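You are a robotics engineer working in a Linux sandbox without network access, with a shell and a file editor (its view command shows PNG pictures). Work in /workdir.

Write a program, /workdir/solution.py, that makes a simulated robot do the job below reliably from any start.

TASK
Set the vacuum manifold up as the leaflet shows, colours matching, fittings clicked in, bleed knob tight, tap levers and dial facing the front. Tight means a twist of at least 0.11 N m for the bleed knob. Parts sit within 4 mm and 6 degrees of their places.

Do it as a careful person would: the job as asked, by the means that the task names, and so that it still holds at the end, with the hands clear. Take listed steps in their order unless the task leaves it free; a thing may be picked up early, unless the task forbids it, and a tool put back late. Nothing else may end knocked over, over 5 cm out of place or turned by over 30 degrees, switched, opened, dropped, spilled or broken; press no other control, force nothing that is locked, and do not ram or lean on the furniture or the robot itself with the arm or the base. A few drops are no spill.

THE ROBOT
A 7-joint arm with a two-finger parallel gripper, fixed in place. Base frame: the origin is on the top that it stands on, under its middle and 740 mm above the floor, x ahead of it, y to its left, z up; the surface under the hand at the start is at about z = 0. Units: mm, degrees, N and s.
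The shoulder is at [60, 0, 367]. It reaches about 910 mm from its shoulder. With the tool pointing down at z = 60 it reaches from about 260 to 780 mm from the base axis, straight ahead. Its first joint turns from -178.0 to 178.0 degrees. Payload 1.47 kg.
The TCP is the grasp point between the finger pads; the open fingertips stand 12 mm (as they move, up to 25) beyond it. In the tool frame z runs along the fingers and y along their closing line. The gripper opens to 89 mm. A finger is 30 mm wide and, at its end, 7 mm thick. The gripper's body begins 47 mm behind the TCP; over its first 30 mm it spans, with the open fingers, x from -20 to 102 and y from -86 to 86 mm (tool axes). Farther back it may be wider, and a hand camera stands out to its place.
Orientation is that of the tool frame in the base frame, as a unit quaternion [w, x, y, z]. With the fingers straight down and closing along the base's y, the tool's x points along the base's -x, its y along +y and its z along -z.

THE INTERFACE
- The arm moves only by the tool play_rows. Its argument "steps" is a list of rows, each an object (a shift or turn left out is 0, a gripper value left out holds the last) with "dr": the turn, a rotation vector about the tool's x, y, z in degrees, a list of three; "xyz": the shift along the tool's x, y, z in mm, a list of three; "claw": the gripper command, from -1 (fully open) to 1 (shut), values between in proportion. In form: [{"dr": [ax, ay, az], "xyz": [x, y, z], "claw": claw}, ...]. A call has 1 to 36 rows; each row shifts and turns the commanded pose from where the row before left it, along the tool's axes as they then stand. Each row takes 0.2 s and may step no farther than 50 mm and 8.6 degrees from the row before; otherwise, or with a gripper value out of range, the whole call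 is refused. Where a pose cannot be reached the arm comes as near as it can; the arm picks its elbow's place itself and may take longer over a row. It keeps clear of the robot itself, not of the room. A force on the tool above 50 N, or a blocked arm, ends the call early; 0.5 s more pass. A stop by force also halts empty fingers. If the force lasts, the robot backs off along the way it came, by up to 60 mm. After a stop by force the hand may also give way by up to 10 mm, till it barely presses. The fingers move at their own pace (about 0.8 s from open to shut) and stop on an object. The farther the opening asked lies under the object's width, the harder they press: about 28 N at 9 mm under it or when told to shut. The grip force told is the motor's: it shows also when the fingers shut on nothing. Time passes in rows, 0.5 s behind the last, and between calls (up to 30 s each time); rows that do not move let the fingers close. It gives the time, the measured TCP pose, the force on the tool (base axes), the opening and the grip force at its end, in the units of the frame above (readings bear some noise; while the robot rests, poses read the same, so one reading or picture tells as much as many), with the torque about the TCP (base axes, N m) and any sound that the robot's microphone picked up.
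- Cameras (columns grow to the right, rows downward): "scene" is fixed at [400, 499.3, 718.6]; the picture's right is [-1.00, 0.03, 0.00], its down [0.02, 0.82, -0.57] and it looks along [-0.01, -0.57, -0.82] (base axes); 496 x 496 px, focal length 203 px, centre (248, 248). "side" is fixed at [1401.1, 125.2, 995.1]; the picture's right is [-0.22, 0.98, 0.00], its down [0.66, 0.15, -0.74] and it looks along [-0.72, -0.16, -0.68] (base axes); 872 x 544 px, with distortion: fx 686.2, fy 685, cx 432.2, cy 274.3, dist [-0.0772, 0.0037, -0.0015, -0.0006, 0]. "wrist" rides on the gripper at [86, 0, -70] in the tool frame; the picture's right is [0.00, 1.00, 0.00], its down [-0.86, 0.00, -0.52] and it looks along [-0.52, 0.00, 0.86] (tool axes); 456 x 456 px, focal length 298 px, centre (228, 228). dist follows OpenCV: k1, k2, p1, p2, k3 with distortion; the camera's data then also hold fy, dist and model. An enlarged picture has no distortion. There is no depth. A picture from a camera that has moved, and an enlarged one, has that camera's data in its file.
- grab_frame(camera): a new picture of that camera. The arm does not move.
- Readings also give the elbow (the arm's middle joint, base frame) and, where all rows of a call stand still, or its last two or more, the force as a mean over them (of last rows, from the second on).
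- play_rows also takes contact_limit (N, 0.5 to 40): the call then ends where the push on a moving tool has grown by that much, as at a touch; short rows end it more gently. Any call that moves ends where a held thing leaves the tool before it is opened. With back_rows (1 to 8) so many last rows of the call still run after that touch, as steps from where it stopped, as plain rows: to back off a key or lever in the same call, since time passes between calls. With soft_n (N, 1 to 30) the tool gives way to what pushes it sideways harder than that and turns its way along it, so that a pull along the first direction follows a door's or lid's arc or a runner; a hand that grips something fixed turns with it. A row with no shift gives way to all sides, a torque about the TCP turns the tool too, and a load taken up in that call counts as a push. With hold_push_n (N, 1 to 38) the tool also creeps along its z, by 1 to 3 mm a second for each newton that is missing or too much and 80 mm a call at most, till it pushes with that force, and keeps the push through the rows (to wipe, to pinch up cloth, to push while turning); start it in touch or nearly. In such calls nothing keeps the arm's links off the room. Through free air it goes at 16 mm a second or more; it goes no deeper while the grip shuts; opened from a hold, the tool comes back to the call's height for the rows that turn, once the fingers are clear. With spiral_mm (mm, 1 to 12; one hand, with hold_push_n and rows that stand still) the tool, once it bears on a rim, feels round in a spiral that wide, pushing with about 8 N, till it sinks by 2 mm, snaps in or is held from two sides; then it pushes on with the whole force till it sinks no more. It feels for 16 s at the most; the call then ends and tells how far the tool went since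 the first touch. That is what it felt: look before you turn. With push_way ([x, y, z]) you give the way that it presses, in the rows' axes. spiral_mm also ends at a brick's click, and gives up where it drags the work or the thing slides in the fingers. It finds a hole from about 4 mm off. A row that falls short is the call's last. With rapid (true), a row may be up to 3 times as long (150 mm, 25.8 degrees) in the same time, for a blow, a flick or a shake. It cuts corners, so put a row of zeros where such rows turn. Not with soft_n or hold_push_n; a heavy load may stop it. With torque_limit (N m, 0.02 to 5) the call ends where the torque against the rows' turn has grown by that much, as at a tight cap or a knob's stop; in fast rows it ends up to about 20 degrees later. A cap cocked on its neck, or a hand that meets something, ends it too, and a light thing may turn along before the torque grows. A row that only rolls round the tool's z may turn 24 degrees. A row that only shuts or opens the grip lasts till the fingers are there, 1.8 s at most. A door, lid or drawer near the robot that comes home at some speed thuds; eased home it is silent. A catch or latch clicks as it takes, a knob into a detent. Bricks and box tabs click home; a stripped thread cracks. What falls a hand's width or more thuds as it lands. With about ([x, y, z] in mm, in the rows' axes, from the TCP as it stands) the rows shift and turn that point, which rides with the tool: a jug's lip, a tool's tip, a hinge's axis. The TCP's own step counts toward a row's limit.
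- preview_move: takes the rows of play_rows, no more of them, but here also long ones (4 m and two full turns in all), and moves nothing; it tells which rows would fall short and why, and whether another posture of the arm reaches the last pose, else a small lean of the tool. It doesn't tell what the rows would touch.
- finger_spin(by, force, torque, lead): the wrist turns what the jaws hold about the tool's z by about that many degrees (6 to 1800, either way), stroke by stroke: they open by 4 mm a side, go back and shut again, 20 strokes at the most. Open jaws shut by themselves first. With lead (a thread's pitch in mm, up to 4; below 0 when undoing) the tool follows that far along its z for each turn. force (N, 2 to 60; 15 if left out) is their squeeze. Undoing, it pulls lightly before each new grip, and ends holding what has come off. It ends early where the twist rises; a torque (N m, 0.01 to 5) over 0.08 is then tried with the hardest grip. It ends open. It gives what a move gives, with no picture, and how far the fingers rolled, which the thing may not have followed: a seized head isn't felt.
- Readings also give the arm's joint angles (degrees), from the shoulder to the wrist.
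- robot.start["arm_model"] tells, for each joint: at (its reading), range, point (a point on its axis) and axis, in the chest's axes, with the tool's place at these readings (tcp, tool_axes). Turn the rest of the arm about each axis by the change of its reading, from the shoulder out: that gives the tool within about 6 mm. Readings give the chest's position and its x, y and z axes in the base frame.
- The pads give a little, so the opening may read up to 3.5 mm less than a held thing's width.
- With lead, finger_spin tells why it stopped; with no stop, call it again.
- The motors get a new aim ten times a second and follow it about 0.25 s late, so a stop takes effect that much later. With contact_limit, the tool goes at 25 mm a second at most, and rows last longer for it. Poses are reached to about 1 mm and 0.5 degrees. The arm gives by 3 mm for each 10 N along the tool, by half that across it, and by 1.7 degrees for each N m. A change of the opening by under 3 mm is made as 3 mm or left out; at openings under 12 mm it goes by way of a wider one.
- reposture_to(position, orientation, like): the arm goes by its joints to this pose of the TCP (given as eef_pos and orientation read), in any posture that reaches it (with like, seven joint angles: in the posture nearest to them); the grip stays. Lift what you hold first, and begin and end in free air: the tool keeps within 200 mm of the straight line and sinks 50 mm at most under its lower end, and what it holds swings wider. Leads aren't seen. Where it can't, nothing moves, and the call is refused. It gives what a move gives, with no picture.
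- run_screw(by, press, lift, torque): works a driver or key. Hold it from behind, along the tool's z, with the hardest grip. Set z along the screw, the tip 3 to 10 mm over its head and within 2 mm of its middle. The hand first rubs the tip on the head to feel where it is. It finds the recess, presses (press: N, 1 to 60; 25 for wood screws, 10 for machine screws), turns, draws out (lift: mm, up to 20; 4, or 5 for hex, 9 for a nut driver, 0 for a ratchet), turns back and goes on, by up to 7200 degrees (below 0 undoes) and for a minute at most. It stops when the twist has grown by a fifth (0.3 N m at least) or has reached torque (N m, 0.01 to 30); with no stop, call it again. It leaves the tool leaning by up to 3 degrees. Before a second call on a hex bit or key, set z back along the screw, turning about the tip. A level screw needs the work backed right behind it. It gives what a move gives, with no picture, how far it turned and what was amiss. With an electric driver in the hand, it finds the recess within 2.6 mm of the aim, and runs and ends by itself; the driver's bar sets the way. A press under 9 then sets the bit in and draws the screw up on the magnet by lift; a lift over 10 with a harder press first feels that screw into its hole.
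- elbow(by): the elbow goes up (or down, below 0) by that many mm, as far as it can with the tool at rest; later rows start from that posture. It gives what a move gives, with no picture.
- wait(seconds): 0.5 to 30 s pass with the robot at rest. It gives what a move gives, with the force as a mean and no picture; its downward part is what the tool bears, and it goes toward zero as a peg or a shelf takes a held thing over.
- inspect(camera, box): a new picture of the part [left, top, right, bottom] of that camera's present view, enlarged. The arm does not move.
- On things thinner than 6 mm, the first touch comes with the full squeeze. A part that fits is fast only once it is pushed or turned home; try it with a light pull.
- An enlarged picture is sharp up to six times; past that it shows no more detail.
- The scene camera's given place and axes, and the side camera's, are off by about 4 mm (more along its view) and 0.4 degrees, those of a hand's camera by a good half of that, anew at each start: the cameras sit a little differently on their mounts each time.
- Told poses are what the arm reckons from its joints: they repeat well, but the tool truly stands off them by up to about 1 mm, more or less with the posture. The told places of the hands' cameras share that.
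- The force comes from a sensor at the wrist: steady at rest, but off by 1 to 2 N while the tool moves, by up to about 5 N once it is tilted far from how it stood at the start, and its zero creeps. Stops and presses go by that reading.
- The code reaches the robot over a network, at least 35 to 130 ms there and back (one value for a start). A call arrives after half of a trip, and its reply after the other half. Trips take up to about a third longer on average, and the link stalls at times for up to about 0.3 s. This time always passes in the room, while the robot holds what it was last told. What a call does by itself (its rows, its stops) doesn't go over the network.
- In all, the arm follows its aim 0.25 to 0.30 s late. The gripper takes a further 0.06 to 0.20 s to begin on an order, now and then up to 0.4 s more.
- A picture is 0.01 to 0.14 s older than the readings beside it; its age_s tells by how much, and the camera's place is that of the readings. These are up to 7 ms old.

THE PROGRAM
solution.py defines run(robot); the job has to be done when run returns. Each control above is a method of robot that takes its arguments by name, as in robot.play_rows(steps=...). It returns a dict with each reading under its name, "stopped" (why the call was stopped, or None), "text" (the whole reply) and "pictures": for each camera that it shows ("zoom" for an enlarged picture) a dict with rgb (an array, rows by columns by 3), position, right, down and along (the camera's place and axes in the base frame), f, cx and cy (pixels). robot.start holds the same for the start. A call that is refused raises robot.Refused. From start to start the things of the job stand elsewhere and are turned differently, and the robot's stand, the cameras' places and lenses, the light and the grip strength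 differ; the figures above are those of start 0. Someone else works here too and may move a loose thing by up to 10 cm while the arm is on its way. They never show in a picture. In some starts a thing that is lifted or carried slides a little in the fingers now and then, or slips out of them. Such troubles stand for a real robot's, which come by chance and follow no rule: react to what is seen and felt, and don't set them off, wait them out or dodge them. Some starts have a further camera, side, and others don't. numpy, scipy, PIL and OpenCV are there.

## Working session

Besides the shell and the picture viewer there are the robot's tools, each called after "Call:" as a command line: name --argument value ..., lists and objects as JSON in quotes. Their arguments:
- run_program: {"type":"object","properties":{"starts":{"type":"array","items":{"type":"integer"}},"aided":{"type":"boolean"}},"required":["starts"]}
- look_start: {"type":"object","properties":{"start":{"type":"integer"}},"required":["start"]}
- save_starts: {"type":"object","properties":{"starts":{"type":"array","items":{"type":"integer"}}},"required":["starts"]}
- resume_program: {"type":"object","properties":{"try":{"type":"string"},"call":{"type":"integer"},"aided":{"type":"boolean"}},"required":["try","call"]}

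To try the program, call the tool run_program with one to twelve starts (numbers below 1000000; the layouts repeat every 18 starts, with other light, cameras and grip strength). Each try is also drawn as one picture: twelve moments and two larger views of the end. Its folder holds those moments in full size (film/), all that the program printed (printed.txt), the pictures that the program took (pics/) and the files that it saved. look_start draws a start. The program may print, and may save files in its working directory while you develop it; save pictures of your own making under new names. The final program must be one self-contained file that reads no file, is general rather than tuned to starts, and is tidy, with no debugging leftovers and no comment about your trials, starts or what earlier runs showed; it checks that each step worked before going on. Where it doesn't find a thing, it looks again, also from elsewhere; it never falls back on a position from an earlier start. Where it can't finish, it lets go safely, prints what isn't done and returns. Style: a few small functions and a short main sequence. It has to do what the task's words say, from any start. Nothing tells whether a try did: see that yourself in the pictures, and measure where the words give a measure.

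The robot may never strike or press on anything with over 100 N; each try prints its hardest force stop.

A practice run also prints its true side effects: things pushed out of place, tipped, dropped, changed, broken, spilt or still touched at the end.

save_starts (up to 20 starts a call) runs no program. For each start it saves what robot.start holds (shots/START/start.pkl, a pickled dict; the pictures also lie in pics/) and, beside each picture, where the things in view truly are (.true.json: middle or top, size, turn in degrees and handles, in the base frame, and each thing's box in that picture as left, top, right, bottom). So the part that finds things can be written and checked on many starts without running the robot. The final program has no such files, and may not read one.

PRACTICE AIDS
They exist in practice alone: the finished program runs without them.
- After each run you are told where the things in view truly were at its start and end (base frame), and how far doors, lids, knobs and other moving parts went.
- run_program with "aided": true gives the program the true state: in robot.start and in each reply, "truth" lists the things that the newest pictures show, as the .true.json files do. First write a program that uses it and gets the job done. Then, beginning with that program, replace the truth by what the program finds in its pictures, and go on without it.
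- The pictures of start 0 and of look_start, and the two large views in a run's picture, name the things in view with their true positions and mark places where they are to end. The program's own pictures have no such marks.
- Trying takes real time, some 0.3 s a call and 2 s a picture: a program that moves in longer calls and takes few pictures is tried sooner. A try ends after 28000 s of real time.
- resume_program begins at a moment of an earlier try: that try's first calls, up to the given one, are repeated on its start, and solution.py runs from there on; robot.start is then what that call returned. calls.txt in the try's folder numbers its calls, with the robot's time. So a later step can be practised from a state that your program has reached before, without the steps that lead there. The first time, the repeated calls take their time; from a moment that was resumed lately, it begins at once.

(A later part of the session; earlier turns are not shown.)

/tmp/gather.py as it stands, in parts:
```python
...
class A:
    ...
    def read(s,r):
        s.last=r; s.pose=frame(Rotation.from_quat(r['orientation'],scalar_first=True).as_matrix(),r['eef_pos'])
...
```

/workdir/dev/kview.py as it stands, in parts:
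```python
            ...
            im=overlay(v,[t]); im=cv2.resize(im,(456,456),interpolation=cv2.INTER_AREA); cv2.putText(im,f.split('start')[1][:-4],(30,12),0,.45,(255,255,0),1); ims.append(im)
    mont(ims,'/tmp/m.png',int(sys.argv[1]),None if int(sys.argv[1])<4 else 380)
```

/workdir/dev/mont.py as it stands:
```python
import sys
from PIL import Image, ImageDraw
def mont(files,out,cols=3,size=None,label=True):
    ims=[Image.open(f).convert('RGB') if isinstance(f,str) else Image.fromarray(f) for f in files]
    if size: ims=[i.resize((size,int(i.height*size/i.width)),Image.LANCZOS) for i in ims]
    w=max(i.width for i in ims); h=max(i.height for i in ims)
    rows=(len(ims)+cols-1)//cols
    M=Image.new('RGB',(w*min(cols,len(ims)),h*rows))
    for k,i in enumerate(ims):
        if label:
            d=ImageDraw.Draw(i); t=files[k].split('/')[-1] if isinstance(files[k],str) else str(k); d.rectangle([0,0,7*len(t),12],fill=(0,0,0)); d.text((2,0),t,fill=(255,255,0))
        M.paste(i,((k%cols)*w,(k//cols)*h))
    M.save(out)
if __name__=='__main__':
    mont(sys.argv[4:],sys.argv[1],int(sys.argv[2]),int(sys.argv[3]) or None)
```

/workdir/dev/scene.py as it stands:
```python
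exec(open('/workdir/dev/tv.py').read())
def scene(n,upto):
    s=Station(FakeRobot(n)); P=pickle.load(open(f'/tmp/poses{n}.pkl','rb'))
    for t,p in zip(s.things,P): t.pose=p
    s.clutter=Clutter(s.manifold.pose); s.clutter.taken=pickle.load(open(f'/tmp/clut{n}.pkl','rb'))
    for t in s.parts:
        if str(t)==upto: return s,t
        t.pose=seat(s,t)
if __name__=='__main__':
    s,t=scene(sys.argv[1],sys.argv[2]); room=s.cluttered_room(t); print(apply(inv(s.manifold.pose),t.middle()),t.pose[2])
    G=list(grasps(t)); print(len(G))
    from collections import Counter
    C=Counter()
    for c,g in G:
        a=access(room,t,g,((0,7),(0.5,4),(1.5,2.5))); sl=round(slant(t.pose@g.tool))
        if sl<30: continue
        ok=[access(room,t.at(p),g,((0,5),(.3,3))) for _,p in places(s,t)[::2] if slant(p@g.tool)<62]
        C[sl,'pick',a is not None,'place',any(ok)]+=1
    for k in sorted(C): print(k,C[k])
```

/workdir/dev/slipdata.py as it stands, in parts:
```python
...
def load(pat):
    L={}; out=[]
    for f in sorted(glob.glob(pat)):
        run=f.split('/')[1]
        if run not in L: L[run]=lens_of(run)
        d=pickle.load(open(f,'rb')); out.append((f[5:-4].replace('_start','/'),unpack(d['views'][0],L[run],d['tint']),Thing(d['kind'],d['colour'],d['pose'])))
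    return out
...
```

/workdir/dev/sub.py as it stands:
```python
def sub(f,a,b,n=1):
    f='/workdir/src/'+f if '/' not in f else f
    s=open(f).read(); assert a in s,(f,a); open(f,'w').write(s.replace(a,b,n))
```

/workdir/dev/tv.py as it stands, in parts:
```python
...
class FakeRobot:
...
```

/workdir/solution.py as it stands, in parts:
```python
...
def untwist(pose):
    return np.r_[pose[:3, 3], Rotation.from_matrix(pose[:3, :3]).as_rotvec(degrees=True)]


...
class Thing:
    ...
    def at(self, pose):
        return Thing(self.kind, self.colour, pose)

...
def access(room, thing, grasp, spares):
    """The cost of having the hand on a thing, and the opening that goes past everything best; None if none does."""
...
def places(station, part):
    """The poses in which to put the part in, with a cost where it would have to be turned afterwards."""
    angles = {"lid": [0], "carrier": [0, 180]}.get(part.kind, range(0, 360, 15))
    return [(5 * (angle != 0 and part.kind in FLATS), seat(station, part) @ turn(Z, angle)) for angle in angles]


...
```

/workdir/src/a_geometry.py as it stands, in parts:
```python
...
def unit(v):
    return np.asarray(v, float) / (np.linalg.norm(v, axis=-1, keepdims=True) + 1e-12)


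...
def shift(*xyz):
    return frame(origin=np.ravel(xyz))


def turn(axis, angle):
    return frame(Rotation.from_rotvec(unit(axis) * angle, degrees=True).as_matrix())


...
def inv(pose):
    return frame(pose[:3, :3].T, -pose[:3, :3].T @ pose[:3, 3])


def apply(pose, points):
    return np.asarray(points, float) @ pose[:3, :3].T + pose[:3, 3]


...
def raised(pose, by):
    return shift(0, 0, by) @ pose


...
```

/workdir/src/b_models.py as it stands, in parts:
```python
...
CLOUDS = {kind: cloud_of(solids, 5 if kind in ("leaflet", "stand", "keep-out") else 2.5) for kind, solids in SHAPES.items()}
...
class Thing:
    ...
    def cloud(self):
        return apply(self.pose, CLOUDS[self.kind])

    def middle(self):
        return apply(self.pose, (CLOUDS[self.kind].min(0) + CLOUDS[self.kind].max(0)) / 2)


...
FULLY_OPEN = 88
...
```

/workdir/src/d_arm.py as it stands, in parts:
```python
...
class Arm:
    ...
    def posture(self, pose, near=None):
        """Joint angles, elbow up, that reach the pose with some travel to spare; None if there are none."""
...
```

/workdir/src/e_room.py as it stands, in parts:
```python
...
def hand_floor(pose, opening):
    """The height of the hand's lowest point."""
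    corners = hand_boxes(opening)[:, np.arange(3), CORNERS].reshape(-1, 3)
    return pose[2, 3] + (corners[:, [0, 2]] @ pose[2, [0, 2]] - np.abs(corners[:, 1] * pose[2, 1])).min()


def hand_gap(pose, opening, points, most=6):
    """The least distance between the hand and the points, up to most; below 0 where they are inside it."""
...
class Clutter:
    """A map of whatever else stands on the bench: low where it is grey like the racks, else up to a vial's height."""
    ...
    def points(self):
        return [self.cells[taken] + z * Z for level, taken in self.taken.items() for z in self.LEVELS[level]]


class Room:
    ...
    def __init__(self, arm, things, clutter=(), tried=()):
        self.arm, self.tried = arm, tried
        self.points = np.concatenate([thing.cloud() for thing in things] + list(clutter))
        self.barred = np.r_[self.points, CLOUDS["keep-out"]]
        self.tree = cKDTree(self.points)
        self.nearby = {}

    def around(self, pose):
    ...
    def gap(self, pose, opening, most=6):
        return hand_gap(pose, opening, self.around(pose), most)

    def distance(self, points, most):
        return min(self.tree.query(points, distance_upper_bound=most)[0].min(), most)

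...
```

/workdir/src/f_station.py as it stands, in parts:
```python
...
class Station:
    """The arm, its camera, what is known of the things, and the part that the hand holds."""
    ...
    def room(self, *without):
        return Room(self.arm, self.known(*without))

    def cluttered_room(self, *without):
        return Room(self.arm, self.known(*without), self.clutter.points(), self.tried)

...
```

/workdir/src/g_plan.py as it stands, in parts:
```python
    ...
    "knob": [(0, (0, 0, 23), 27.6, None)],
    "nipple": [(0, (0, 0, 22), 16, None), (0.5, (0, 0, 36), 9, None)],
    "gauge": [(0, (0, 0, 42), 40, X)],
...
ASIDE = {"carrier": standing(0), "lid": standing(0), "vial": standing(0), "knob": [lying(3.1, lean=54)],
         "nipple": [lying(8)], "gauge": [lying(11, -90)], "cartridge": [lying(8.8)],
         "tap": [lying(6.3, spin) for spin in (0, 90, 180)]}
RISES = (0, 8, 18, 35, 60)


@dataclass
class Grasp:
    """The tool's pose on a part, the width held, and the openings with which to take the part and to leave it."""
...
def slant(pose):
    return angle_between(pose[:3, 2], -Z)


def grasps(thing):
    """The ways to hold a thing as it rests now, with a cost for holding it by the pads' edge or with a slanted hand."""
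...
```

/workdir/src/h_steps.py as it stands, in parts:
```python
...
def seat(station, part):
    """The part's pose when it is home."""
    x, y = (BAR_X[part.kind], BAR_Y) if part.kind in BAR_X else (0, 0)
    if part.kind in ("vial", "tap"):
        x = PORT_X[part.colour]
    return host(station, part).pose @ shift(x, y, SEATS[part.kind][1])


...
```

```bash
cd /workdir; ls -la runs/032_start9 | head -30; tail -30 runs/032_start9/printed.txt; cat > /tmp/t20.py <<'E'
import sys; sys.argv=['x']
__name__='lib'
exec(open('/workdir/dev/scene.py').read())
s,t=scene('10','nipple'); room=s.cluttered_room(t); print(t.pose.round(2))
for c,g in grasps(t):
    pose=t.pose@g.tool
    print(round(c,1),round(slant(pose)),g.width,'self',round(hand_gap(g.tool@shift(0,0,2),g.width,CLOUDS['nipple'],1),2),'shut',round(room.gap(pose,g.width),1),'floor',round(hand_floor(pose,g.width),1),[round(hand_gap(inv(t.pose)@raised(pose,r),g.width+14,CLOUDS['nipple'],1),1) for r in RISES], room.posture(pose) is not None)
E
OMP_NUM_THREADS=1 python3 /tmp/t20.py
```

```text
total 952
drwxr-xr-x  4 agent agent   4096 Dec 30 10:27 .
drwxr-xr-x 41 agent agent   4096 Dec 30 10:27 ..
-rw-r--r--  1 agent agent    498 Jan  1  1970 calls.txt
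drwxr-xr-x  2 agent agent   4096 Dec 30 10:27 film
-rw-r--r--  1 agent agent 871974 Jan  1  1970 film.png
drwxr-xr-x  2 agent agent   4096 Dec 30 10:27 pics
-rw-r--r--  1 agent agent   1617 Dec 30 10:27 printed.txt
-rw-r--r--  1 agent agent  75184 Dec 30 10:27 solution.py
[-0.5  0.1  0.1] [-0.2  0.   0.1] [-0.2  0.   0.1] | cam [-1.1  0.8 -0. ] [-0.8  0.7 -0. ] [-0.8  0.7 -0. ] | rot [-0.1   0.14  0.06] [-0.1   0.08  0.02] [-0.1   0.08  0.02]
[0.8 0.3 0.2] [ 0.5 -0.   0.1] [ 0.5 -0.   0.1] | cam [0.1 1.2 0.2] [-0.1  0.8  0.1] [-0.1  0.9  0.1] | rot [-0.03  0.08  0.  ] [-0.1   0.08  0.03] [-0.1   0.08  0.03]
[-0.   0.1  0.4] [0.2 0.2 0.3] [0.1 0.2 0.4] | cam [-0.6  1.1  0.2] [-0.5  1.2  0.2] [-0.5  1.2  0.2] | rot [-0.09  0.08  0.01] [-0.09  0.07  0.  ] [-0.09  0.07  0.  ]
[-0.7  0.4  0.5] [-0.6  0.7  0.3] [-0.6  0.7  0.3] | cam [-0.8  1.2  0.3] [-0.6  1.7  0.1] [-0.6  1.7  0.1] | rot [ 0.06 -0.04  0.12] [ 0.15 -0.02 -0.03] [ 0.15 -0.02 -0.03]
[-0.4 -0.1  0.4] [-0.2 -0.3  0.3] [-0.2 -0.3  0.3] | cam [-0.8  0.7  0.2] [-0.6  0.4  0.2] [-0.6  0.5  0.2] | rot [-0.    0.19 -0.29] [-0.03  0.16 -0.14] [-0.03  0.16 -0.14]
Traceback (most recent call last):
  File "solution.py", line 1555, in run
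    if g is None: g=shift(0,0,k*10)@T@turn(Z,-60*(k-4)); arm.sweep(arm.posture(g))
                                                         ~~~~~~~~~^^^^^^^^^^^^^^^^
  File "solution.py", line 688, in sweep
    for between in np.linspace(self.joints, joints, int(np.abs(joints - self.joints).max() / 50) + 2)[1:]:
                                                               ~~~~~~~^~~~~~~~~~~~~
TypeError: unsupported operand type(s) for -: 'NoneType' and 'float'
[[ -0.     0.86   0.5  506.15]
 [ -0.    -0.5    0.86 326.39]
 [  1.     0.     0.     8.  ]
 [  0.     0.     0.     1.  ]]
1.0 0 16 self -0.0 shut -2.8 floor 3.0 [1, 1, 1, 1, 1] False
2.0 30 16 self -0.0 shut -13.0 floor 1.6 [1, 1, 1, 1, 1] True
2.3 38 16 self -0.0 shut -9.3 floor 1.4 [1, 1, 1, 1, 1] False
2.6 45 16 self -0.0 shut -10.3 floor 1.3 [1, 1, 1, 1, 1] False
2.9 52 16 self -0.0 shut -10.2 floor 1.3 [1, 1, 1, 1, 1] False
2.3 38 16 self -0.0 shut -8.3 floor 1.4 [1, 1, 1, 1, 1] False
3.4 60 16 self -0.0 shut -0.7 floor 1.4 [1, 1, 1, 1, 1] False
2.0 30 16 self -0.0 shut -4.9 floor 1.6 [1, 1, 1, 1, 1] False
1.0 0 16 self -0.0 shut -3.5 floor 3.0 [1, 1, 1, 1, 1] False
2.0 30 16 self -0.0 shut -4.9 floor 1.6 [1, 1, 1, 1, 1] False
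2.3 38 16 self -0.0 shut -11.1 floor 1.4 [1, 1, 1, 1, 1] False
2.6 45 16 self -0.0 shut -6.4 floor 1.3 [1, 1, 1, 1, 1] False
2.9 52 16 self -0.0 shut -17.9 floor 1.3 [1, 1, 1, 1, 1] False
2.3 38 16 self -0.0 shut -9.3 floor 1.4 [1, 1, 1, 1, 1] False
3.4 60 16 self -0.0 shut -30.5 floor 1.4 [1, 1, 1, 1, 1] False
2.0 30 16 self -0.0 shut 5.1 floor 1.6 [1, 1, 1, 1, 1] False
1.5 0 9 self -3.5 shut -2.9 floor 3.0 [1, 1, 1, 1, 1] True
2.5 30 9 self -3.4 shut -9.6 floor 1.6 [1, 1, 1, 1, 1] False
2.8 38 9 self -1.35 shut -1.0 floor 1.4 [1, 1, 1, 1, 1] False
3.1 45 9 self -1.97 shut -4.5 floor 1.3 [1, 1, 1, 1, 1] False
3.4 52 9 self -2.63 shut -7.3 floor 1.3 [1, 1, 1, 1, 1] False
2.8 38 9 self -3.11 shut -0.4 floor 1.4 [1, 1, 1, 1, 1] False
3.9 60 9 self -2.99 shut -10.2 floor 1.4 [1, 1, 1, 1, 1] False
2.5 30 9 self -0.64 shut -18.9 floor 1.6 [1, 1, 1, 1, 1] False
1.5 0 9 self -3.5 shut -14.9 floor 3.0 [1, 1, 1, 1, 1] True
2.5 30 9 self -0.64 shut -18.9 floor 1.6 [1, 1, 1, 1, 1] False
2.8 38 9 self -3.11 shut -0.4 floor 1.4 [1, 1, 1, 1, 1] False
3.1 45 9 self -2.63 shut -13.2 floor 1.3 [1, 1, 1, 1, 1] False
3.4 52 9 self -2.2 shut -25.5 floor 1.3 [1, 1, 1, 1, 1] False
2.8 38 9 self -1.35 shut -1.0 floor 1.4 [1, 1, 1, 1, 1] False
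3.9 60 9 self -1.66 shut -36.9 floor 1.4 [1, 1, 1, 1, 1] False
2.5 30 9 self -3.4 shut 4.8 floor 1.6 [1, 1, 1, 1, 1] False
```

```bash
cd /workdir; cat > /tmp/t20.py <<'E'
import sys; n=sys.argv[1]; sys.argv=['x']
__name__='lib'
exec(open('/workdir/dev/scene.py').read())
s,t=scene(n,'nipple'); room=s.cluttered_room(t); print((inv(s.manifold.pose)@t.pose).round(2), untwist(inv(s.manifold.pose)@s.leaflet.pose))
for c,g in grasps(t):
    if g.width<10: continue
    pose=t.pose@g.tool
    pl=[(round(slant(p@g.tool)),round(room.gap(p@g.tool,16),1),access(room,t.at(p),g,((0,5),(.3,3)))) for _,p in places(s,t)]
    print(round(c,1),round(slant(pose)),g.width,'shut',round(room.gap(pose,g.width),1),'floor',round(hand_floor(pose,g.width),1),access(room,t,g,((0,7),(0.5,4),(1.5,2.5))), 'place slant',pl[0][0],'best gap',max(p[1] for p in pl),sum(p[2] is not None for p in pl))
E
OMP_NUM_THREADS=1 python3 /tmp/t20.py 0; OMP_NUM_THREADS=1 python3 /tmp/t20.py 10 | head -6; git -C /workdir status 2>&1 | head -2; grep -n -A12 "^HOLDS" runs/023_start0/solution.py; grep -n -A22 "^def grasps" runs/023_start0/solution.py
```

```text
[[-0.   -0.42 -0.91 39.87]
 [ 0.    0.91 -0.42 86.81]
 [ 1.   -0.   -0.    7.98]
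 [ 0.    0.    0.    1.  ]] [-36.5  153.48  -0.01   0.     0.    -1.97]
1.0 0 16 shut -5.5 floor 3.0 None place slant 90 best gap -3.2 0
2.0 30 16 shut -6.0 floor 1.6 None place slant 60 best gap -3.2 0
2.3 38 16 shut 3.0 floor 1.4 (np.float64(4.652126787258144), 21.0) place slant 128 best gap -3.2 0
2.6 45 16 shut 5.5 floor 1.3 (np.float64(1.7891745130739007), 24) place slant 135 best gap -3.2 0
2.9 52 16 shut -3.6 floor 1.3 None place slant 142 best gap -3.2 0
2.3 38 16 shut -6.0 floor 1.4 None place slant 52 best gap -3.0 0
3.4 60 16 shut -3.9 floor 1.4 None place slant 150 best gap -3.2 0
2.0 30 16 shut 0.7 floor 1.6 None place slant 120 best gap -2.7 0
1.0 0 16 shut -5.5 floor 3.0 None place slant 90 best gap -3.2 0
2.0 30 16 shut 0.8 floor 1.6 None place slant 120 best gap -2.7 0
2.3 38 16 shut -6.0 floor 1.4 None place slant 52 best gap -3.0 0
2.6 45 16 shut -5.9 floor 1.3 None place slant 45 best gap -3.0 0
2.9 52 16 shut -6.2 floor 1.3 None place slant 38 best gap -2.1 0
2.3 38 16 shut -4.9 floor 1.4 None place slant 128 best gap -3.2 0
3.4 60 16 shut -8.3 floor 1.4 None place slant 30 best gap -1.7 0
2.0 30 16 shut -6.0 floor 1.6 None place slant 60 best gap -3.2 0
[[ -0.     0.86   0.51 106.09]
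 [  0.    -0.51   0.86  43.52]
 [  1.     0.    -0.     8.  ]
 [  0.     0.     0.     1.  ]] [ -9.59 139.61  -0.    -0.     0.01  -0.17]
1.0 0 16 shut -2.8 floor 3.0 None place slant 90 best gap -3.2 0
2.0 30 16 shut -13.0 floor 1.6 None place slant 60 best gap -3.2 0
bash: line 146: git: command not found
997:HOLDS = {
998-    "carrier": [((0, 0, 64), 16, None)],
999-    "lid": [((x, 0, 28.5), 58, Y) for x in (0, 25, -25, 45, -45, 60, -60)],
1000-    "vial": [((0, 0, 52), 18.6, None), ((0, 0, 36), 18.6, None)],
1001-    "knob": [((0, 0, 23), 28, None)],
1002-    "nipple": [((0, 0, 22), 16, None), ((0, 0, 36), 9, None)],
1003-    "gauge": [((0, 0, 42), 40, X)],
1004-    "tap": [((0, 0, 28), 12.6, None)],
1005-    "cartridge": [((0, 0, 50), 17.4, None), ((0, 0, 38), 17.4, None)],
1006-}
1007-UPRIGHT_HOLDS = {"nipple": ((0, 0, 33), 9, None), "gauge": ((0, 0, 46), 22, Y), "tap": ((0, 0, 21), 12.6, None),
1008-                 "cartridge": ((0, 0, 60), 22, None)}
1009-TILTS = (0, 8, 15, 30, 38, 45, 52, 60)
1031:def grasps(thing):
1032-    """The ways to hold a thing as it rests now, with a cost for holding it by the pads' edge or with a slanted hand."""
1033-    up = thing.pose[2, :3]
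1034-    for rank, (spot, width, line) in enumerate(HOLDS[thing.kind]):
1035-        if line is not None:
1036-            lines = [line, -line] if abs(line @ up) < 0.3 else []
1037-        elif abs(up[2]) > 0.98:
1038-            lines = [turn(Z, angle)[:3, 0] for angle in range(0, 360, 15)]
1039-        else:
1040-            lines = [side * unit(np.cross(Z, up)) for side in (1, -1)]
1041-        for y, tilt in itertools.product(lines, {*TILTS, *(-tilt for tilt in TILTS)}):
1042-            z = turn(y, tilt)[:3, :3] @ unit(y * (y @ up) - up)
1043-            for aside, depth in PAD_SPOTS[:len(PAD_SPOTS) if abs(tilt) > 20 else 3]:
1044-                tool = frame(np.c_[np.cross(y, z), y, z], spot) @ shift(np.sign(tilt) * aside, 0, depth - fingertip(width))
1045-                if hand_floor(thing.pose @ tool, width) > 1.2:
1046-                    yield 0.5 * rank + (tilt / 45) ** 2 + (11 - depth) / 6 + aside / 20, Grasp(tool, width)
1047-
1048-
1049-def access(room, thing, grasp, spares):
1050-    """The cost of having the hand on a thing, and the opening that goes past everything best; None if none does."""
1051-    pose, options = thing.pose @ grasp.tool, []
1052-    shut = room.gap(pose, grasp.width) * (hand_floor(pose, grasp.width) > 1)
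1053-    for cost, spare in spares:
```

```bash
cd /workdir; grep -h -A8 "^nipple" runs/0[12]*/printed.txt | head -60; ls runs/01[5-9]*/state* runs/02[0-4]*/state* | grep -i nipple
```

```text
nipple cost 4.7 slants 60 30
      firm [-0.06  0.16  0.15 -0.01  0.   -0.  ] support 0.51
      slid [-4.09  0.11 -2.17 -0.05 -2.04 -0.02] support 0.56
    down [-0.09  0.44  1.31] F [ 0.5  0.6 -0.3] w 9.2 t: 958.2 | stopped in row 10: touch
    press 8 [0.07 0.06 1.21] F [-1.2  1.2  7.3] w 9.2 t: 960.3 | mean force: [-1.52, 1.45, 7.47]
    press 14 [0.17 0.01 1.09] F [-4.1  2.4 14. ] w 9.2 t: 962.2 | mean force: [-3.74, 2.29, 12.95]
    press 20 [ 0.11 -0.25  0.94] F [-5.3  3.  19.5] w 9.2 t: 964.0 | mean force: [-5.33, 3.03, 19.19]
    press 26 [-0.02 -0.01 -0.01] F [-9.8  4.7 25.6] w 9.2 t: 965.9 | mean force: [-8.37, 4.32, 25.09] | heard: snap
    press 32 [-0.1   0.12 -0.04] F [-12.7   5.7  32.1] w 9.2 t: 967.8 | mean force: [-12.61, 5.47, 31.38]
runs/015_start0/state_0436_nipple.pkl
runs/016_start0/state_0488_nipple_over.pkl
runs/016_start0/state_0489_nipple_on.pkl
runs/016_start0/state_0497_nipple_in.pkl
```

```bash
cd /workdir; cp -r src /tmp/src_ctx4; python3 - <<'E'
exec(open('/workdir/dev/sub.py').read())
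s=open('src/g_plan.py').read()
head=s[:s.index('def access(')]
head=head.replace('"nipple": [(0, (0, 0, 22), 16, None), (0.5, (0, 0, 36), 9, None)],','"nipple": [(0, (0, 0, 22), 16, None), (0, (0, 0, 39.5), 9, None), (0.5, (0, 0, 42), 9, None)],')
head=head.replace('RISES = (0, 8, 18, 35, 60)\n','''RISES = (0, 8, 18, 35, 60)
# How far each finger may stand off a part that it goes past, with a cost.
TAKING, LEAVING = ((0, 7), (0.5, 4), (1.5, 2.5)), ((0, 5), (0.3, 3))
NO_WAY = (np.inf, None, None)
''')
head=head.replace('''                if hand_floor(thing.pose @ tool, width) > 1.2:
''','''                if hand_floor(thing.pose @ tool, width) > 1.2 and hand_gap(tool, width, CLOUDS[thing.kind], 1) > -0.5:
''')
tail='''def clearance(room, thing, grasp, spares):
    """The cost of going down onto a thing or up from it, and the opening that goes past everything best."""
    pose, options = thing.pose @ grasp.tool, [NO_WAY[:2]]
    shut = room.gap(pose, grasp.width) * (hand_floor(pose, grasp.width) > 1)
    for cost, spare in spares:
        opening, gap = min(grasp.width + 2 * spare, FULLY_OPEN), shut
        for rise in RISES:
            if gap > 0.5:
                gap = min(gap, room.gap(raised(pose, rise), opening))
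                gap *= hand_gap(inv(thing.pose) @ raised(pose, rise), opening, CLOUDS[thing.kind], 1) > 0.5
        if gap > 0.5:
            options.append((cost + 3 / gap - 0.5, opening))
        if gap == shut:
            break
    return min(options)


def access(room, thing, grasp, spares):
    """The cost of having the hand on a thing, for want of room or of reach, and the opening to come or go with."""
    pose = thing.pose @ grasp.tool
    key = spares, grasp.width, np.int32(np.round(pose * (20, 20, 20, 1))).tobytes()
    if key not in room.costs:
        cost, opening = clearance(room, thing, grasp, spares)
        joints = room.posture(pose) if opening else None
        if joints is None or room.posture(raised(pose, 90), joints) is None:
            room.costs[key] = NO_WAY[:2]
        else:
            failures = sum(np.abs(untwist(inv(pose) @ failed)).max() < 20 for failed in room.tried)
            room.costs[key] = cost + 2 * failures + (joints[4] / 120) ** 2 + (joints[6] / 400) ** 2, opening
    return room.costs[key]


def slant_costs(places, grasp):
    """The places' own costs, plus one for the slant at which the hand would stand there."""
    tools = np.array([pose for _, pose in places]) @ grasp.tool
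    slants = np.degrees(np.arccos(np.clip(-tools[:, 2, 2], -1, 1)))
    possible = (slants < 64) & (np.abs(tools[:, 2, 1]) < 0.3)
    return np.where(possible, [cost for cost, _ in places] + (slants / 45) ** 2, np.inf)


def best_place(room, thing, grasp, places, most=12):
    """The cheapest of the places (cost, pose) to leave a held thing at: its cost, the opening there, and its pose."""
    costs, best = slant_costs(places, grasp), NO_WAY
    for k in np.argsort(costs):
        if costs[k] + 0.25 < min(most, best[0]):
            cost, opening = access(room, thing.at(places[k][1]), grasp, LEAVING)
            if costs[k] + cost < min(most, best[0]):
                best = costs[k] + cost, opening, places[k][1]
    return best


def plan_transfer(room, thing, places, most=12):
    """The cheapest way to take a thing to one of the places: its cost, the grasp and the place."""
    best = NO_WAY
    for least, cost, grasp in sorted(((cost + slant_costs(places, grasp).min(), cost, grasp)
                                      for cost, grasp in grasps(thing)), key=lambda option: option[0]):
        if least + 0.25 < min(most, best[0]):
            taking, wide = access(room, thing, grasp, TAKING)
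            leaving, leave, place = best_place(room, thing, grasp, places, min(most, best[0]) - cost - taking)
            if leave:
                best = cost + taking + leaving, Grasp(grasp.tool, grasp.width, wide, leave), place
    return best


def free_spots(room, manifold, size):
    """Places on the bench, apart from each other, with the most room around them and in the easiest reach."""
    spots = apply(manifold.pose, [(x, y, 0) for x in range(-300, 440, 15) for y in range(-280, 110, 15)])
    space = cKDTree(room.points[room.points[:, 2] < 120, :2]).query(spots[:, :2])[0] - size
    merit = np.minimum(space, 70) - np.abs(np.linalg.norm(spots[:, :2] - room.arm.shoulder[:2], axis=1) - 470) / 5
    merit[space < 0] = -np.inf
    while np.isfinite(merit.max()):
        spot = spots[merit.argmax()]
        merit[np.linalg.norm(spots - spot, axis=1) < 70] = -np.inf
        yield spot


def stops(room, manifold, thing, places):
    """The poses on the bench from which a thing could be taken to one of the places, each with the cost of that."""
    spots = list(itertools.islice(free_spots(room, manifold, 30), 4))
    for rest in ASIDE[thing.kind]:
        onward = sorted(((cost + best_place(room, thing, grasp, places)[0], grasp)
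                         for cost, grasp in grasps(thing.at(rest)) if cost < 4 - 3.8 * rest[2, 2]),
                        key=lambda option: option[0])
        for spot, yaw in itertools.product(spots, range(0, 360, 30)):
            moved, least = thing.at(turn(Z, yaw) @ rest), 12
            moved.pose = shift((spot - moved.middle()) * (1, 1, 0)) @ moved.pose
            for cost, grasp in onward if room.distance(moved.cloud(), 12) >= 12 else ():
                if cost + 0.5 < least:
                    least = min(least, cost + access(room, moved, grasp, TAKING)[0])
            if least < 12:
                yield least, moved.pose


def plan_detour(room, manifold, thing, places, most):
    """The cheapest way to put a thing down somewhere from where it can then be taken to one of the places."""
    options = list(stops(room, manifold, thing, places))
    return plan_transfer(room, thing, options, most) if options else NO_WAY
'''
open('src/g_plan.py','w').write(head+tail)
sub('e_room.py','        self.nearby = {}\n','        self.nearby, self.costs = {}, {}\n')
E
cat > dev/planall.py <<'E'
exec(open('/workdir/dev/tv.py').read())
for n in sys.argv[1:]:
    s=Station(FakeRobot(n)); P=pickle.load(open(f'/tmp/poses{n}.pkl','rb'))
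    for t,p in zip(s.things,P): t.pose=p
    s.clutter=Clutter(s.manifold.pose); s.clutter.taken=pickle.load(open(f'/tmp/clut{n}.pkl','rb'))
    out=[]; T0=time.time()
    for t in s.parts:
        if t.pose is not None:
            t0=time.time(); room=s.cluttered_room(t); c,g,pl=plan_transfer(room,t,places(s,t)); how=''
            if g is None or c>6+5*(t.kind in('gauge','tap')):
                d=plan_detour(room,s.manifold,t,places(s,t),20); how=f'DETOUR(direct {c:.1f})'; c,g,pl=d
            nm=t.colour[:1]+t.kind[:4]
            if g is None: out.append(f'{nm} NONE {time.time()-t0:.0f}s')
            elif c>4+5*(t.kind=='gauge') or how or time.time()-t0>8: out.append(f'{nm}: {how} {c:.1f} sl {slant(t.pose@g.tool):.0f}/{slant(pl@g.tool):.0f} {time.time()-t0:.0f}s')
        t.pose=seat(s,t)
    print('==',n,'%.0fs'%(time.time()-T0),'; '.join(out))
E
export OMP_NUM_THREADS=1; (timeout 550 python3 -u dev/planall.py 0 1 2 3 5 8 9 > /tmp/pa.txt 2>&1 &  timeout 550 python3 -u dev/planall.py 10 11 13 14 15 17 > /tmp/pb.txt 2>&1; wait); cat /tmp/pa.txt /tmp/pb.txt
```

```text
== 0 57s yvial:  1.6 sl 0/0 10s; gvial: DETOUR(direct inf) 6.4 sl 52/52 15s; nipp: DETOUR(direct inf) 9.4 sl 45/45 5s; rcart: DETOUR(direct inf) 4.5 sl 0/2 6s; ycart:  4.0 sl 45/45 0s; gcart: DETOUR(direct inf) 4.4 sl 8/8 6s; bcart:  4.2 sl 30/60 0s
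== 1 41s lid NONE 5s; nipp NONE 3s; gaug: DETOUR(direct inf) 9.7 sl 15/15 5s; btap NONE 0s; rcart: DETOUR(direct 6.1) 4.7 sl 0/0 6s; ycart:  4.0 sl 30/60 1s; gcart:  4.1 sl 30/60 0s
== 2 79s rvial: DETOUR(direct 7.2) 1.3 sl 30/30 31s; yvial:  1.6 sl 0/0 9s; nipp:  4.5 sl 38/52 1s; gaug: DETOUR(direct inf) 12.8 sl 38/38 8s; btap NONE 0s; rcart:  4.3 sl 45/45 1s; gcart: DETOUR(direct inf) 4.5 sl 0/0 7s; bcart: DETOUR(direct inf) 4.5 sl 8/2 8s
== 3 70s yvial: DETOUR(direct 7.5) 2.6 sl 30/30 30s; gvial:  1.6 sl 0/0 9s; nipp:  4.1 sl 45/45 0s; ycart: DETOUR(direct inf) 6.4 sl 30/42 8s; gcart: DETOUR(direct inf) 6.4 sl 30/41 8s; bcart: DETOUR(direct inf) 5.1 sl 8/8 6s
== 5 69s carr:  2.7 sl 30/30 9s; rvial: DETOUR(direct 7.2) 1.2 sl 30/30 25s; knob:  4.2 sl 8/46 1s; nipp NONE 4s; ycart: DETOUR(direct inf) 7.4 sl 0/0 6s; gcart:  4.1 sl 30/60 0s; bcart: DETOUR(direct inf) 4.7 sl 8/8 6s
== 8 37s nipp NONE 4s; gtap NONE 0s; ycart: DETOUR(direct inf) 4.7 sl 0/0 6s; gcart:  4.2 sl 30/60 1s; bcart NONE 7s
== 9 41s lid NONE 3s; nipp NONE 4s; gaug:  9.4 sl 38/52 1s; rcart:  4.9 sl 52/38 1s; ycart NONE 5s; gcart:  5.3 sl 30/61 1s; bcart NONE 5s
== 10 59s yvial:  1.6 sl 0/0 8s; lid NONE 3s; nipp NONE 5s; gaug: DETOUR(direct inf) 9.6 sl 0/0 7s; ycart: DETOUR(direct inf) 4.6 sl 8/8 5s; gcart: DETOUR(direct inf) 5.7 sl 0/0 6s; bcart: DETOUR(direct inf) 6.5 sl 30/30 6s
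== 11 56s lid NONE 3s; nipp: DETOUR(direct inf) 4.8 sl 0/0 4s; gaug:  9.3 sl 38/52 1s; ytap NONE 0s; rcart: DETOUR(direct inf) 7.2 sl 38/38 6s; ycart: DETOUR(direct inf) 5.9 sl 30/30 6s; gcart: DETOUR(direct inf) 4.5 sl 0/0 6s; bcart: DETOUR(direct inf) 5.8 sl 30/30 7s
== 13 52s carr: DETOUR(direct inf) 0.3 sl 15/15 20s; nipp: DETOUR(direct inf) 7.2 sl 30/30 4s; gaug NONE 4s; btap NONE 0s; bcart NONE 6s
== 14 60s rvial NONE 4s; yvial:  1.7 sl 8/8 13s; gvial:  1.6 sl 0/0 13s; nipp:  4.9 sl 38/52 1s; rtap:  4.1 sl 30/30 1s; ytap NONE 1s; ycart NONE 6s; gcart: DETOUR(direct inf) 6.5 sl 30/28 7s; bcart:  4.7 sl 38/52 1s
== 15 48s yvial:  1.8 sl 15/15 8s; nipp: DETOUR(direct inf) 6.5 sl 0/0 4s; ycart NONE 4s; gcart NONE 6s; bcart: DETOUR(direct inf) 5.5 sl 8/8 5s
== 17 39s gvial:  1.6 sl 0/0 10s; nipp: DETOUR(direct inf) 7.2 sl 30/30 3s; rcart NONE 4s; ycart:  4.0 sl 38/52 0s; gcart: DETOUR(direct inf) 4.5 sl 0/0 5s; bcart:  4.2 sl 38/52 0s
```

```bash
cd /workdir
cat > dev/why.py <<'E'
import sys; ARGS=sys.argv[1:]; __name__='lib'
exec(open('/workdir/dev/scene.py').read())
from collections import Counter
ims=[]
for a in ARGS:
    n,name=a.split(':'); s,t=scene(n,name); room=s.cluttered_room(t); M=s.manifold.pose
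    C=Counter(); best=-99
    for c,g in grasps(t):
        pose=t.pose@g.tool; gap=room.gap(pose,g.width); cl=clearance(room,t,g,TAKING)[1]
        why='shut' if gap<=.5 else 'open' if not cl else 'ik' if s.arm.posture(pose) is None else 'arm' if room.posture(pose) is None else 'rise' if not access(room,t,g,TAKING)[1] else 'OK'
        if why=='OK' and best_place(room,t,g,places(s,t))[1]: why='OK+place'
        C[why]+=1; best=max(best,gap)
    print(a,'at',apply(inv(M),t.middle()).round(),'r %.0f'%np.linalg.norm(t.middle()[:2]-(60,0)),'up',t.pose[2,:3].round(2),dict(C),'best gap %.1f'%best)
    k=2; R=150; im=np.zeros((2*R*k,2*R*k,3),np.uint8); c=apply(inv(M),t.middle())
    P=apply(inv(M),room.barred); P=P[np.argsort(P[:,2])]; P=P[P[:,2]<200]
    for pts,col in ((P,None),(apply(inv(M),t.cloud()),(255,0,255))):
        for p in pts[(np.abs(pts[:,:2]-c[:2])<R-1).all(1)]:
            cv2.circle(im,(int((p[0]-c[0]+R)*k),int((R-p[1]+c[1])*k)),2,col or cv2.applyColorMap(np.uint8([[min(255,30+p[2]*2)]]),cv2.COLORMAP_JET)[0,0][::-1].tolist(),-1)
    b=unit((apply(inv(M),(60,0,0))-c)[:2]); cv2.arrowedLine(im,(40,60),(int(40+30*b[0]),int(60-30*b[1])),(255,255,255),2)
    cv2.putText(im,a,(5,22),0,.8,(255,255,255),2); ims.append(im)
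mont(ims,'/tmp/m.png',4,400)
E
rm -f /tmp/m.png; OMP_NUM_THREADS=1 python3 -u dev/why.py 1:lid 9:lid 10:lid 11:lid 1:nipple 5:nipple 8:nipple 9:nipple 10:nipple 13:gauge "14:red vial" "8:blue cartridge" "9:yellow cartridge" "9:blue cartridge" "13:blue cartridge" "14:yellow cartridge"
```

```text
1:lid at [-186.  -31.   32.] r 268 up [-0. -0.  1.] {'shut': 748, 'ik': 122, 'OK': 42, 'OK+place': 8, 'rise': 3, 'open': 1} best gap 6.0
9:lid at [-184.  -35.   32.] r 271 up [ 0. -0.  1.] {'shut': 901, 'open': 14, 'ik': 9} best gap 6.0
10:lid at [-191.  -45.   32.] r 280 up [ 0. -0.  1.] {'shut': 895, 'ik': 16, 'OK': 11, 'OK+place': 1, 'open': 1} best gap 6.0
11:lid at [-185.  -66.   32.] r 241 up [ 0. -0.  1.] {'shut': 924} best gap -0.0
1:nipple at [-102.   69.    8.] r 391 up [ 1. -0.  0.] {'shut': 30, 'ik': 3} best gap 6.0
5:nipple at [ 86. 103.   8.] r 629 up [ 1. -0.  0.] {'shut': 24, 'open': 9} best gap 1.9
8:nipple at [-95.  74.   8.] r 610 up [ 1. -0. -0.] {'shut': 31, 'ik': 2} best gap 6.0
9:nipple at [-116. -160.    8.] r 212 up [ 1.  0. -0.] {'ik': 3, 'shut': 30} best gap 6.0
10:nipple at [118.  63.   8.] r 574 up [1. 0. 0.] {'shut': 32, 'ik': 1} best gap 5.1
13:gauge at [27. 95. 11.] r 475 up [ 0.  1. -0.] {'shut': 52, 'arm': 4} best gap 6.0
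Still running in the background as job /tmp/bash_jobs.1000/8864863b772a (pid 6320).
```

View /tmp/m.png

```text
The path /tmp/m.png does not exist. Please provide a valid path.
```

```bash
cd /workdir; cat /tmp/bash_jobs.1000/8864863b772a/stdout | tail -7; cat /tmp/bash_jobs.1000/8864863b772a/stderr | tail; ls /tmp/m.png; ps aux | grep why.py | head -3
```

```text
11:lid at [-185.  -66.   32.] r 241 up [ 0. -0.  1.] {'shut': 924} best gap -0.0
1:nipple at [-102.   69.    8.] r 391 up [ 1. -0.  0.] {'shut': 30, 'ik': 3} best gap 6.0
5:nipple at [ 86. 103.   8.] r 629 up [ 1. -0.  0.] {'shut': 24, 'open': 9} best gap 1.9
8:nipple at [-95.  74.   8.] r 610 up [ 1. -0. -0.] {'shut': 31, 'ik': 2} best gap 6.0
9:nipple at [-116. -160.    8.] r 212 up [ 1.  0. -0.] {'ik': 3, 'shut': 30} best gap 6.0
10:nipple at [118.  63.   8.] r 574 up [1. 0. 0.] {'shut': 32, 'ik': 1} best gap 5.1
13:gauge at [27. 95. 11.] r 475 up [ 0.  1. -0.] {'shut': 52, 'arm': 4} best gap 6.0
agent     6441  0.0  0.0   4320  2652 ?        S    13:15   0:00 grep why.pyls: cannot access '/tmp/m.png': No such file or directory
```

```bash
cd /workdir; kill -- -$(cat /tmp/bash_jobs.1000/8864863b772a/pid); sed -i 's/for c,g in grasps(t):/G=list(grasps(t))\n    for c,g in G[::len(G)\/\/300+1]:/' dev/why.py; rm -f /tmp/m.png; OMP_NUM_THREADS=1 timeout 200 python3 -u dev/why.py 1:lid 9:lid 10:lid 11:lid 1:nipple 5:nipple 8:nipple 9:nipple 10:nipple 13:gauge  "8:blue cartridge" "9:yellow cartridge" "9:blue cartridge" "13:blue cartridge" "14:yellow cartridge" "14:red vial" | tail -6
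```

```text
1:lid at [-186.  -31.   32.] r 268 up [-0. -0.  1.] {'shut': 190, 'ik': 29, 'OK': 11, 'OK+place': 1} best gap 6.0
9:lid at [-184.  -35.   32.] r 271 up [ 0. -0.  1.] {'shut': 224, 'open': 5, 'ik': 2} best gap 2.5
10:lid at [-191.  -45.   32.] r 280 up [ 0. -0.  1.] {'shut': 225, 'ik': 3, 'OK': 3} best gap 6.0
11:lid at [-185.  -66.   32.] r 241 up [ 0. -0.  1.] {'shut': 231} best gap -0.0
1:nipple at [-102.   69.    8.] r 391 up [ 1. -0.  0.] {'shut': 30, 'ik': 3} best gap 6.0
```

```bash
cd /workdir; python3 - <<'E'
s=open('dev/why.py').read()
a=s.index("    for pts,col in"); b=s.index("    b=unit(")
s=s[:a]+'''    LUT=cv2.applyColorMap(np.uint8([range(256)]),cv2.COLORMAP_JET)[0][:,::-1]
    for pts,col in ((P,None),(apply(inv(M),t.cloud()),(255,0,255))):
        pts=pts[(np.abs(pts[:,:2]-c[:2])<R-3).all(1)]; u=np.int32((pts[:,0]-c[0]+R)*k); v=np.int32((R-pts[:,1]+c[1])*k)
        for du,dv in itertools.product(range(4),repeat=2): im[v+dv,u+du]=col or LUT[np.clip(30+pts[:,2]*2,0,255).astype(int)]
'''+s[b:]
open('dev/why.py','w').write(s)
E
rm -f /tmp/m.png; OMP_NUM_THREADS=1 timeout 200 python3 -u dev/why.py 1:lid 9:lid 10:lid 11:lid 1:nipple 5:nipple 8:nipple 9:nipple 10:nipple 13:gauge  "8:blue cartridge" "9:yellow cartridge" "9:blue cartridge" "13:blue cartridge" "14:yellow cartridge" "14:red vial" | tail -6
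```

```text
8:blue cartridge at [ 204. -205.    9.] r 253 up [1. 0. 0.] {'ik': 21, 'rise': 5, 'shut': 22} best gap 6.0
9:yellow cartridge at [351.  -8.   9.] r 696 up [ 1.  0. -0.] {'shut': 44} best gap -0.7
9:blue cartridge at [ 406. -107.   10.] r 716 up [1.   0.01 0.01] {'ik': 94} best gap 6.0
13:blue cartridge at [370.  55.   9.] r 741 up [1. 0. 0.] {'ik': 46, 'shut': 6} best gap 6.0
14:yellow cartridge at [ 269. -176.    9.] r 294 up [1.   0.   0.05] {'shut': 65, 'open': 1} best gap 0.7
14:red vial at [272. 252.   9.] r 266 up [ 1.  0. -0.] {'shut': 51, 'open': 9} best gap 6.0
```

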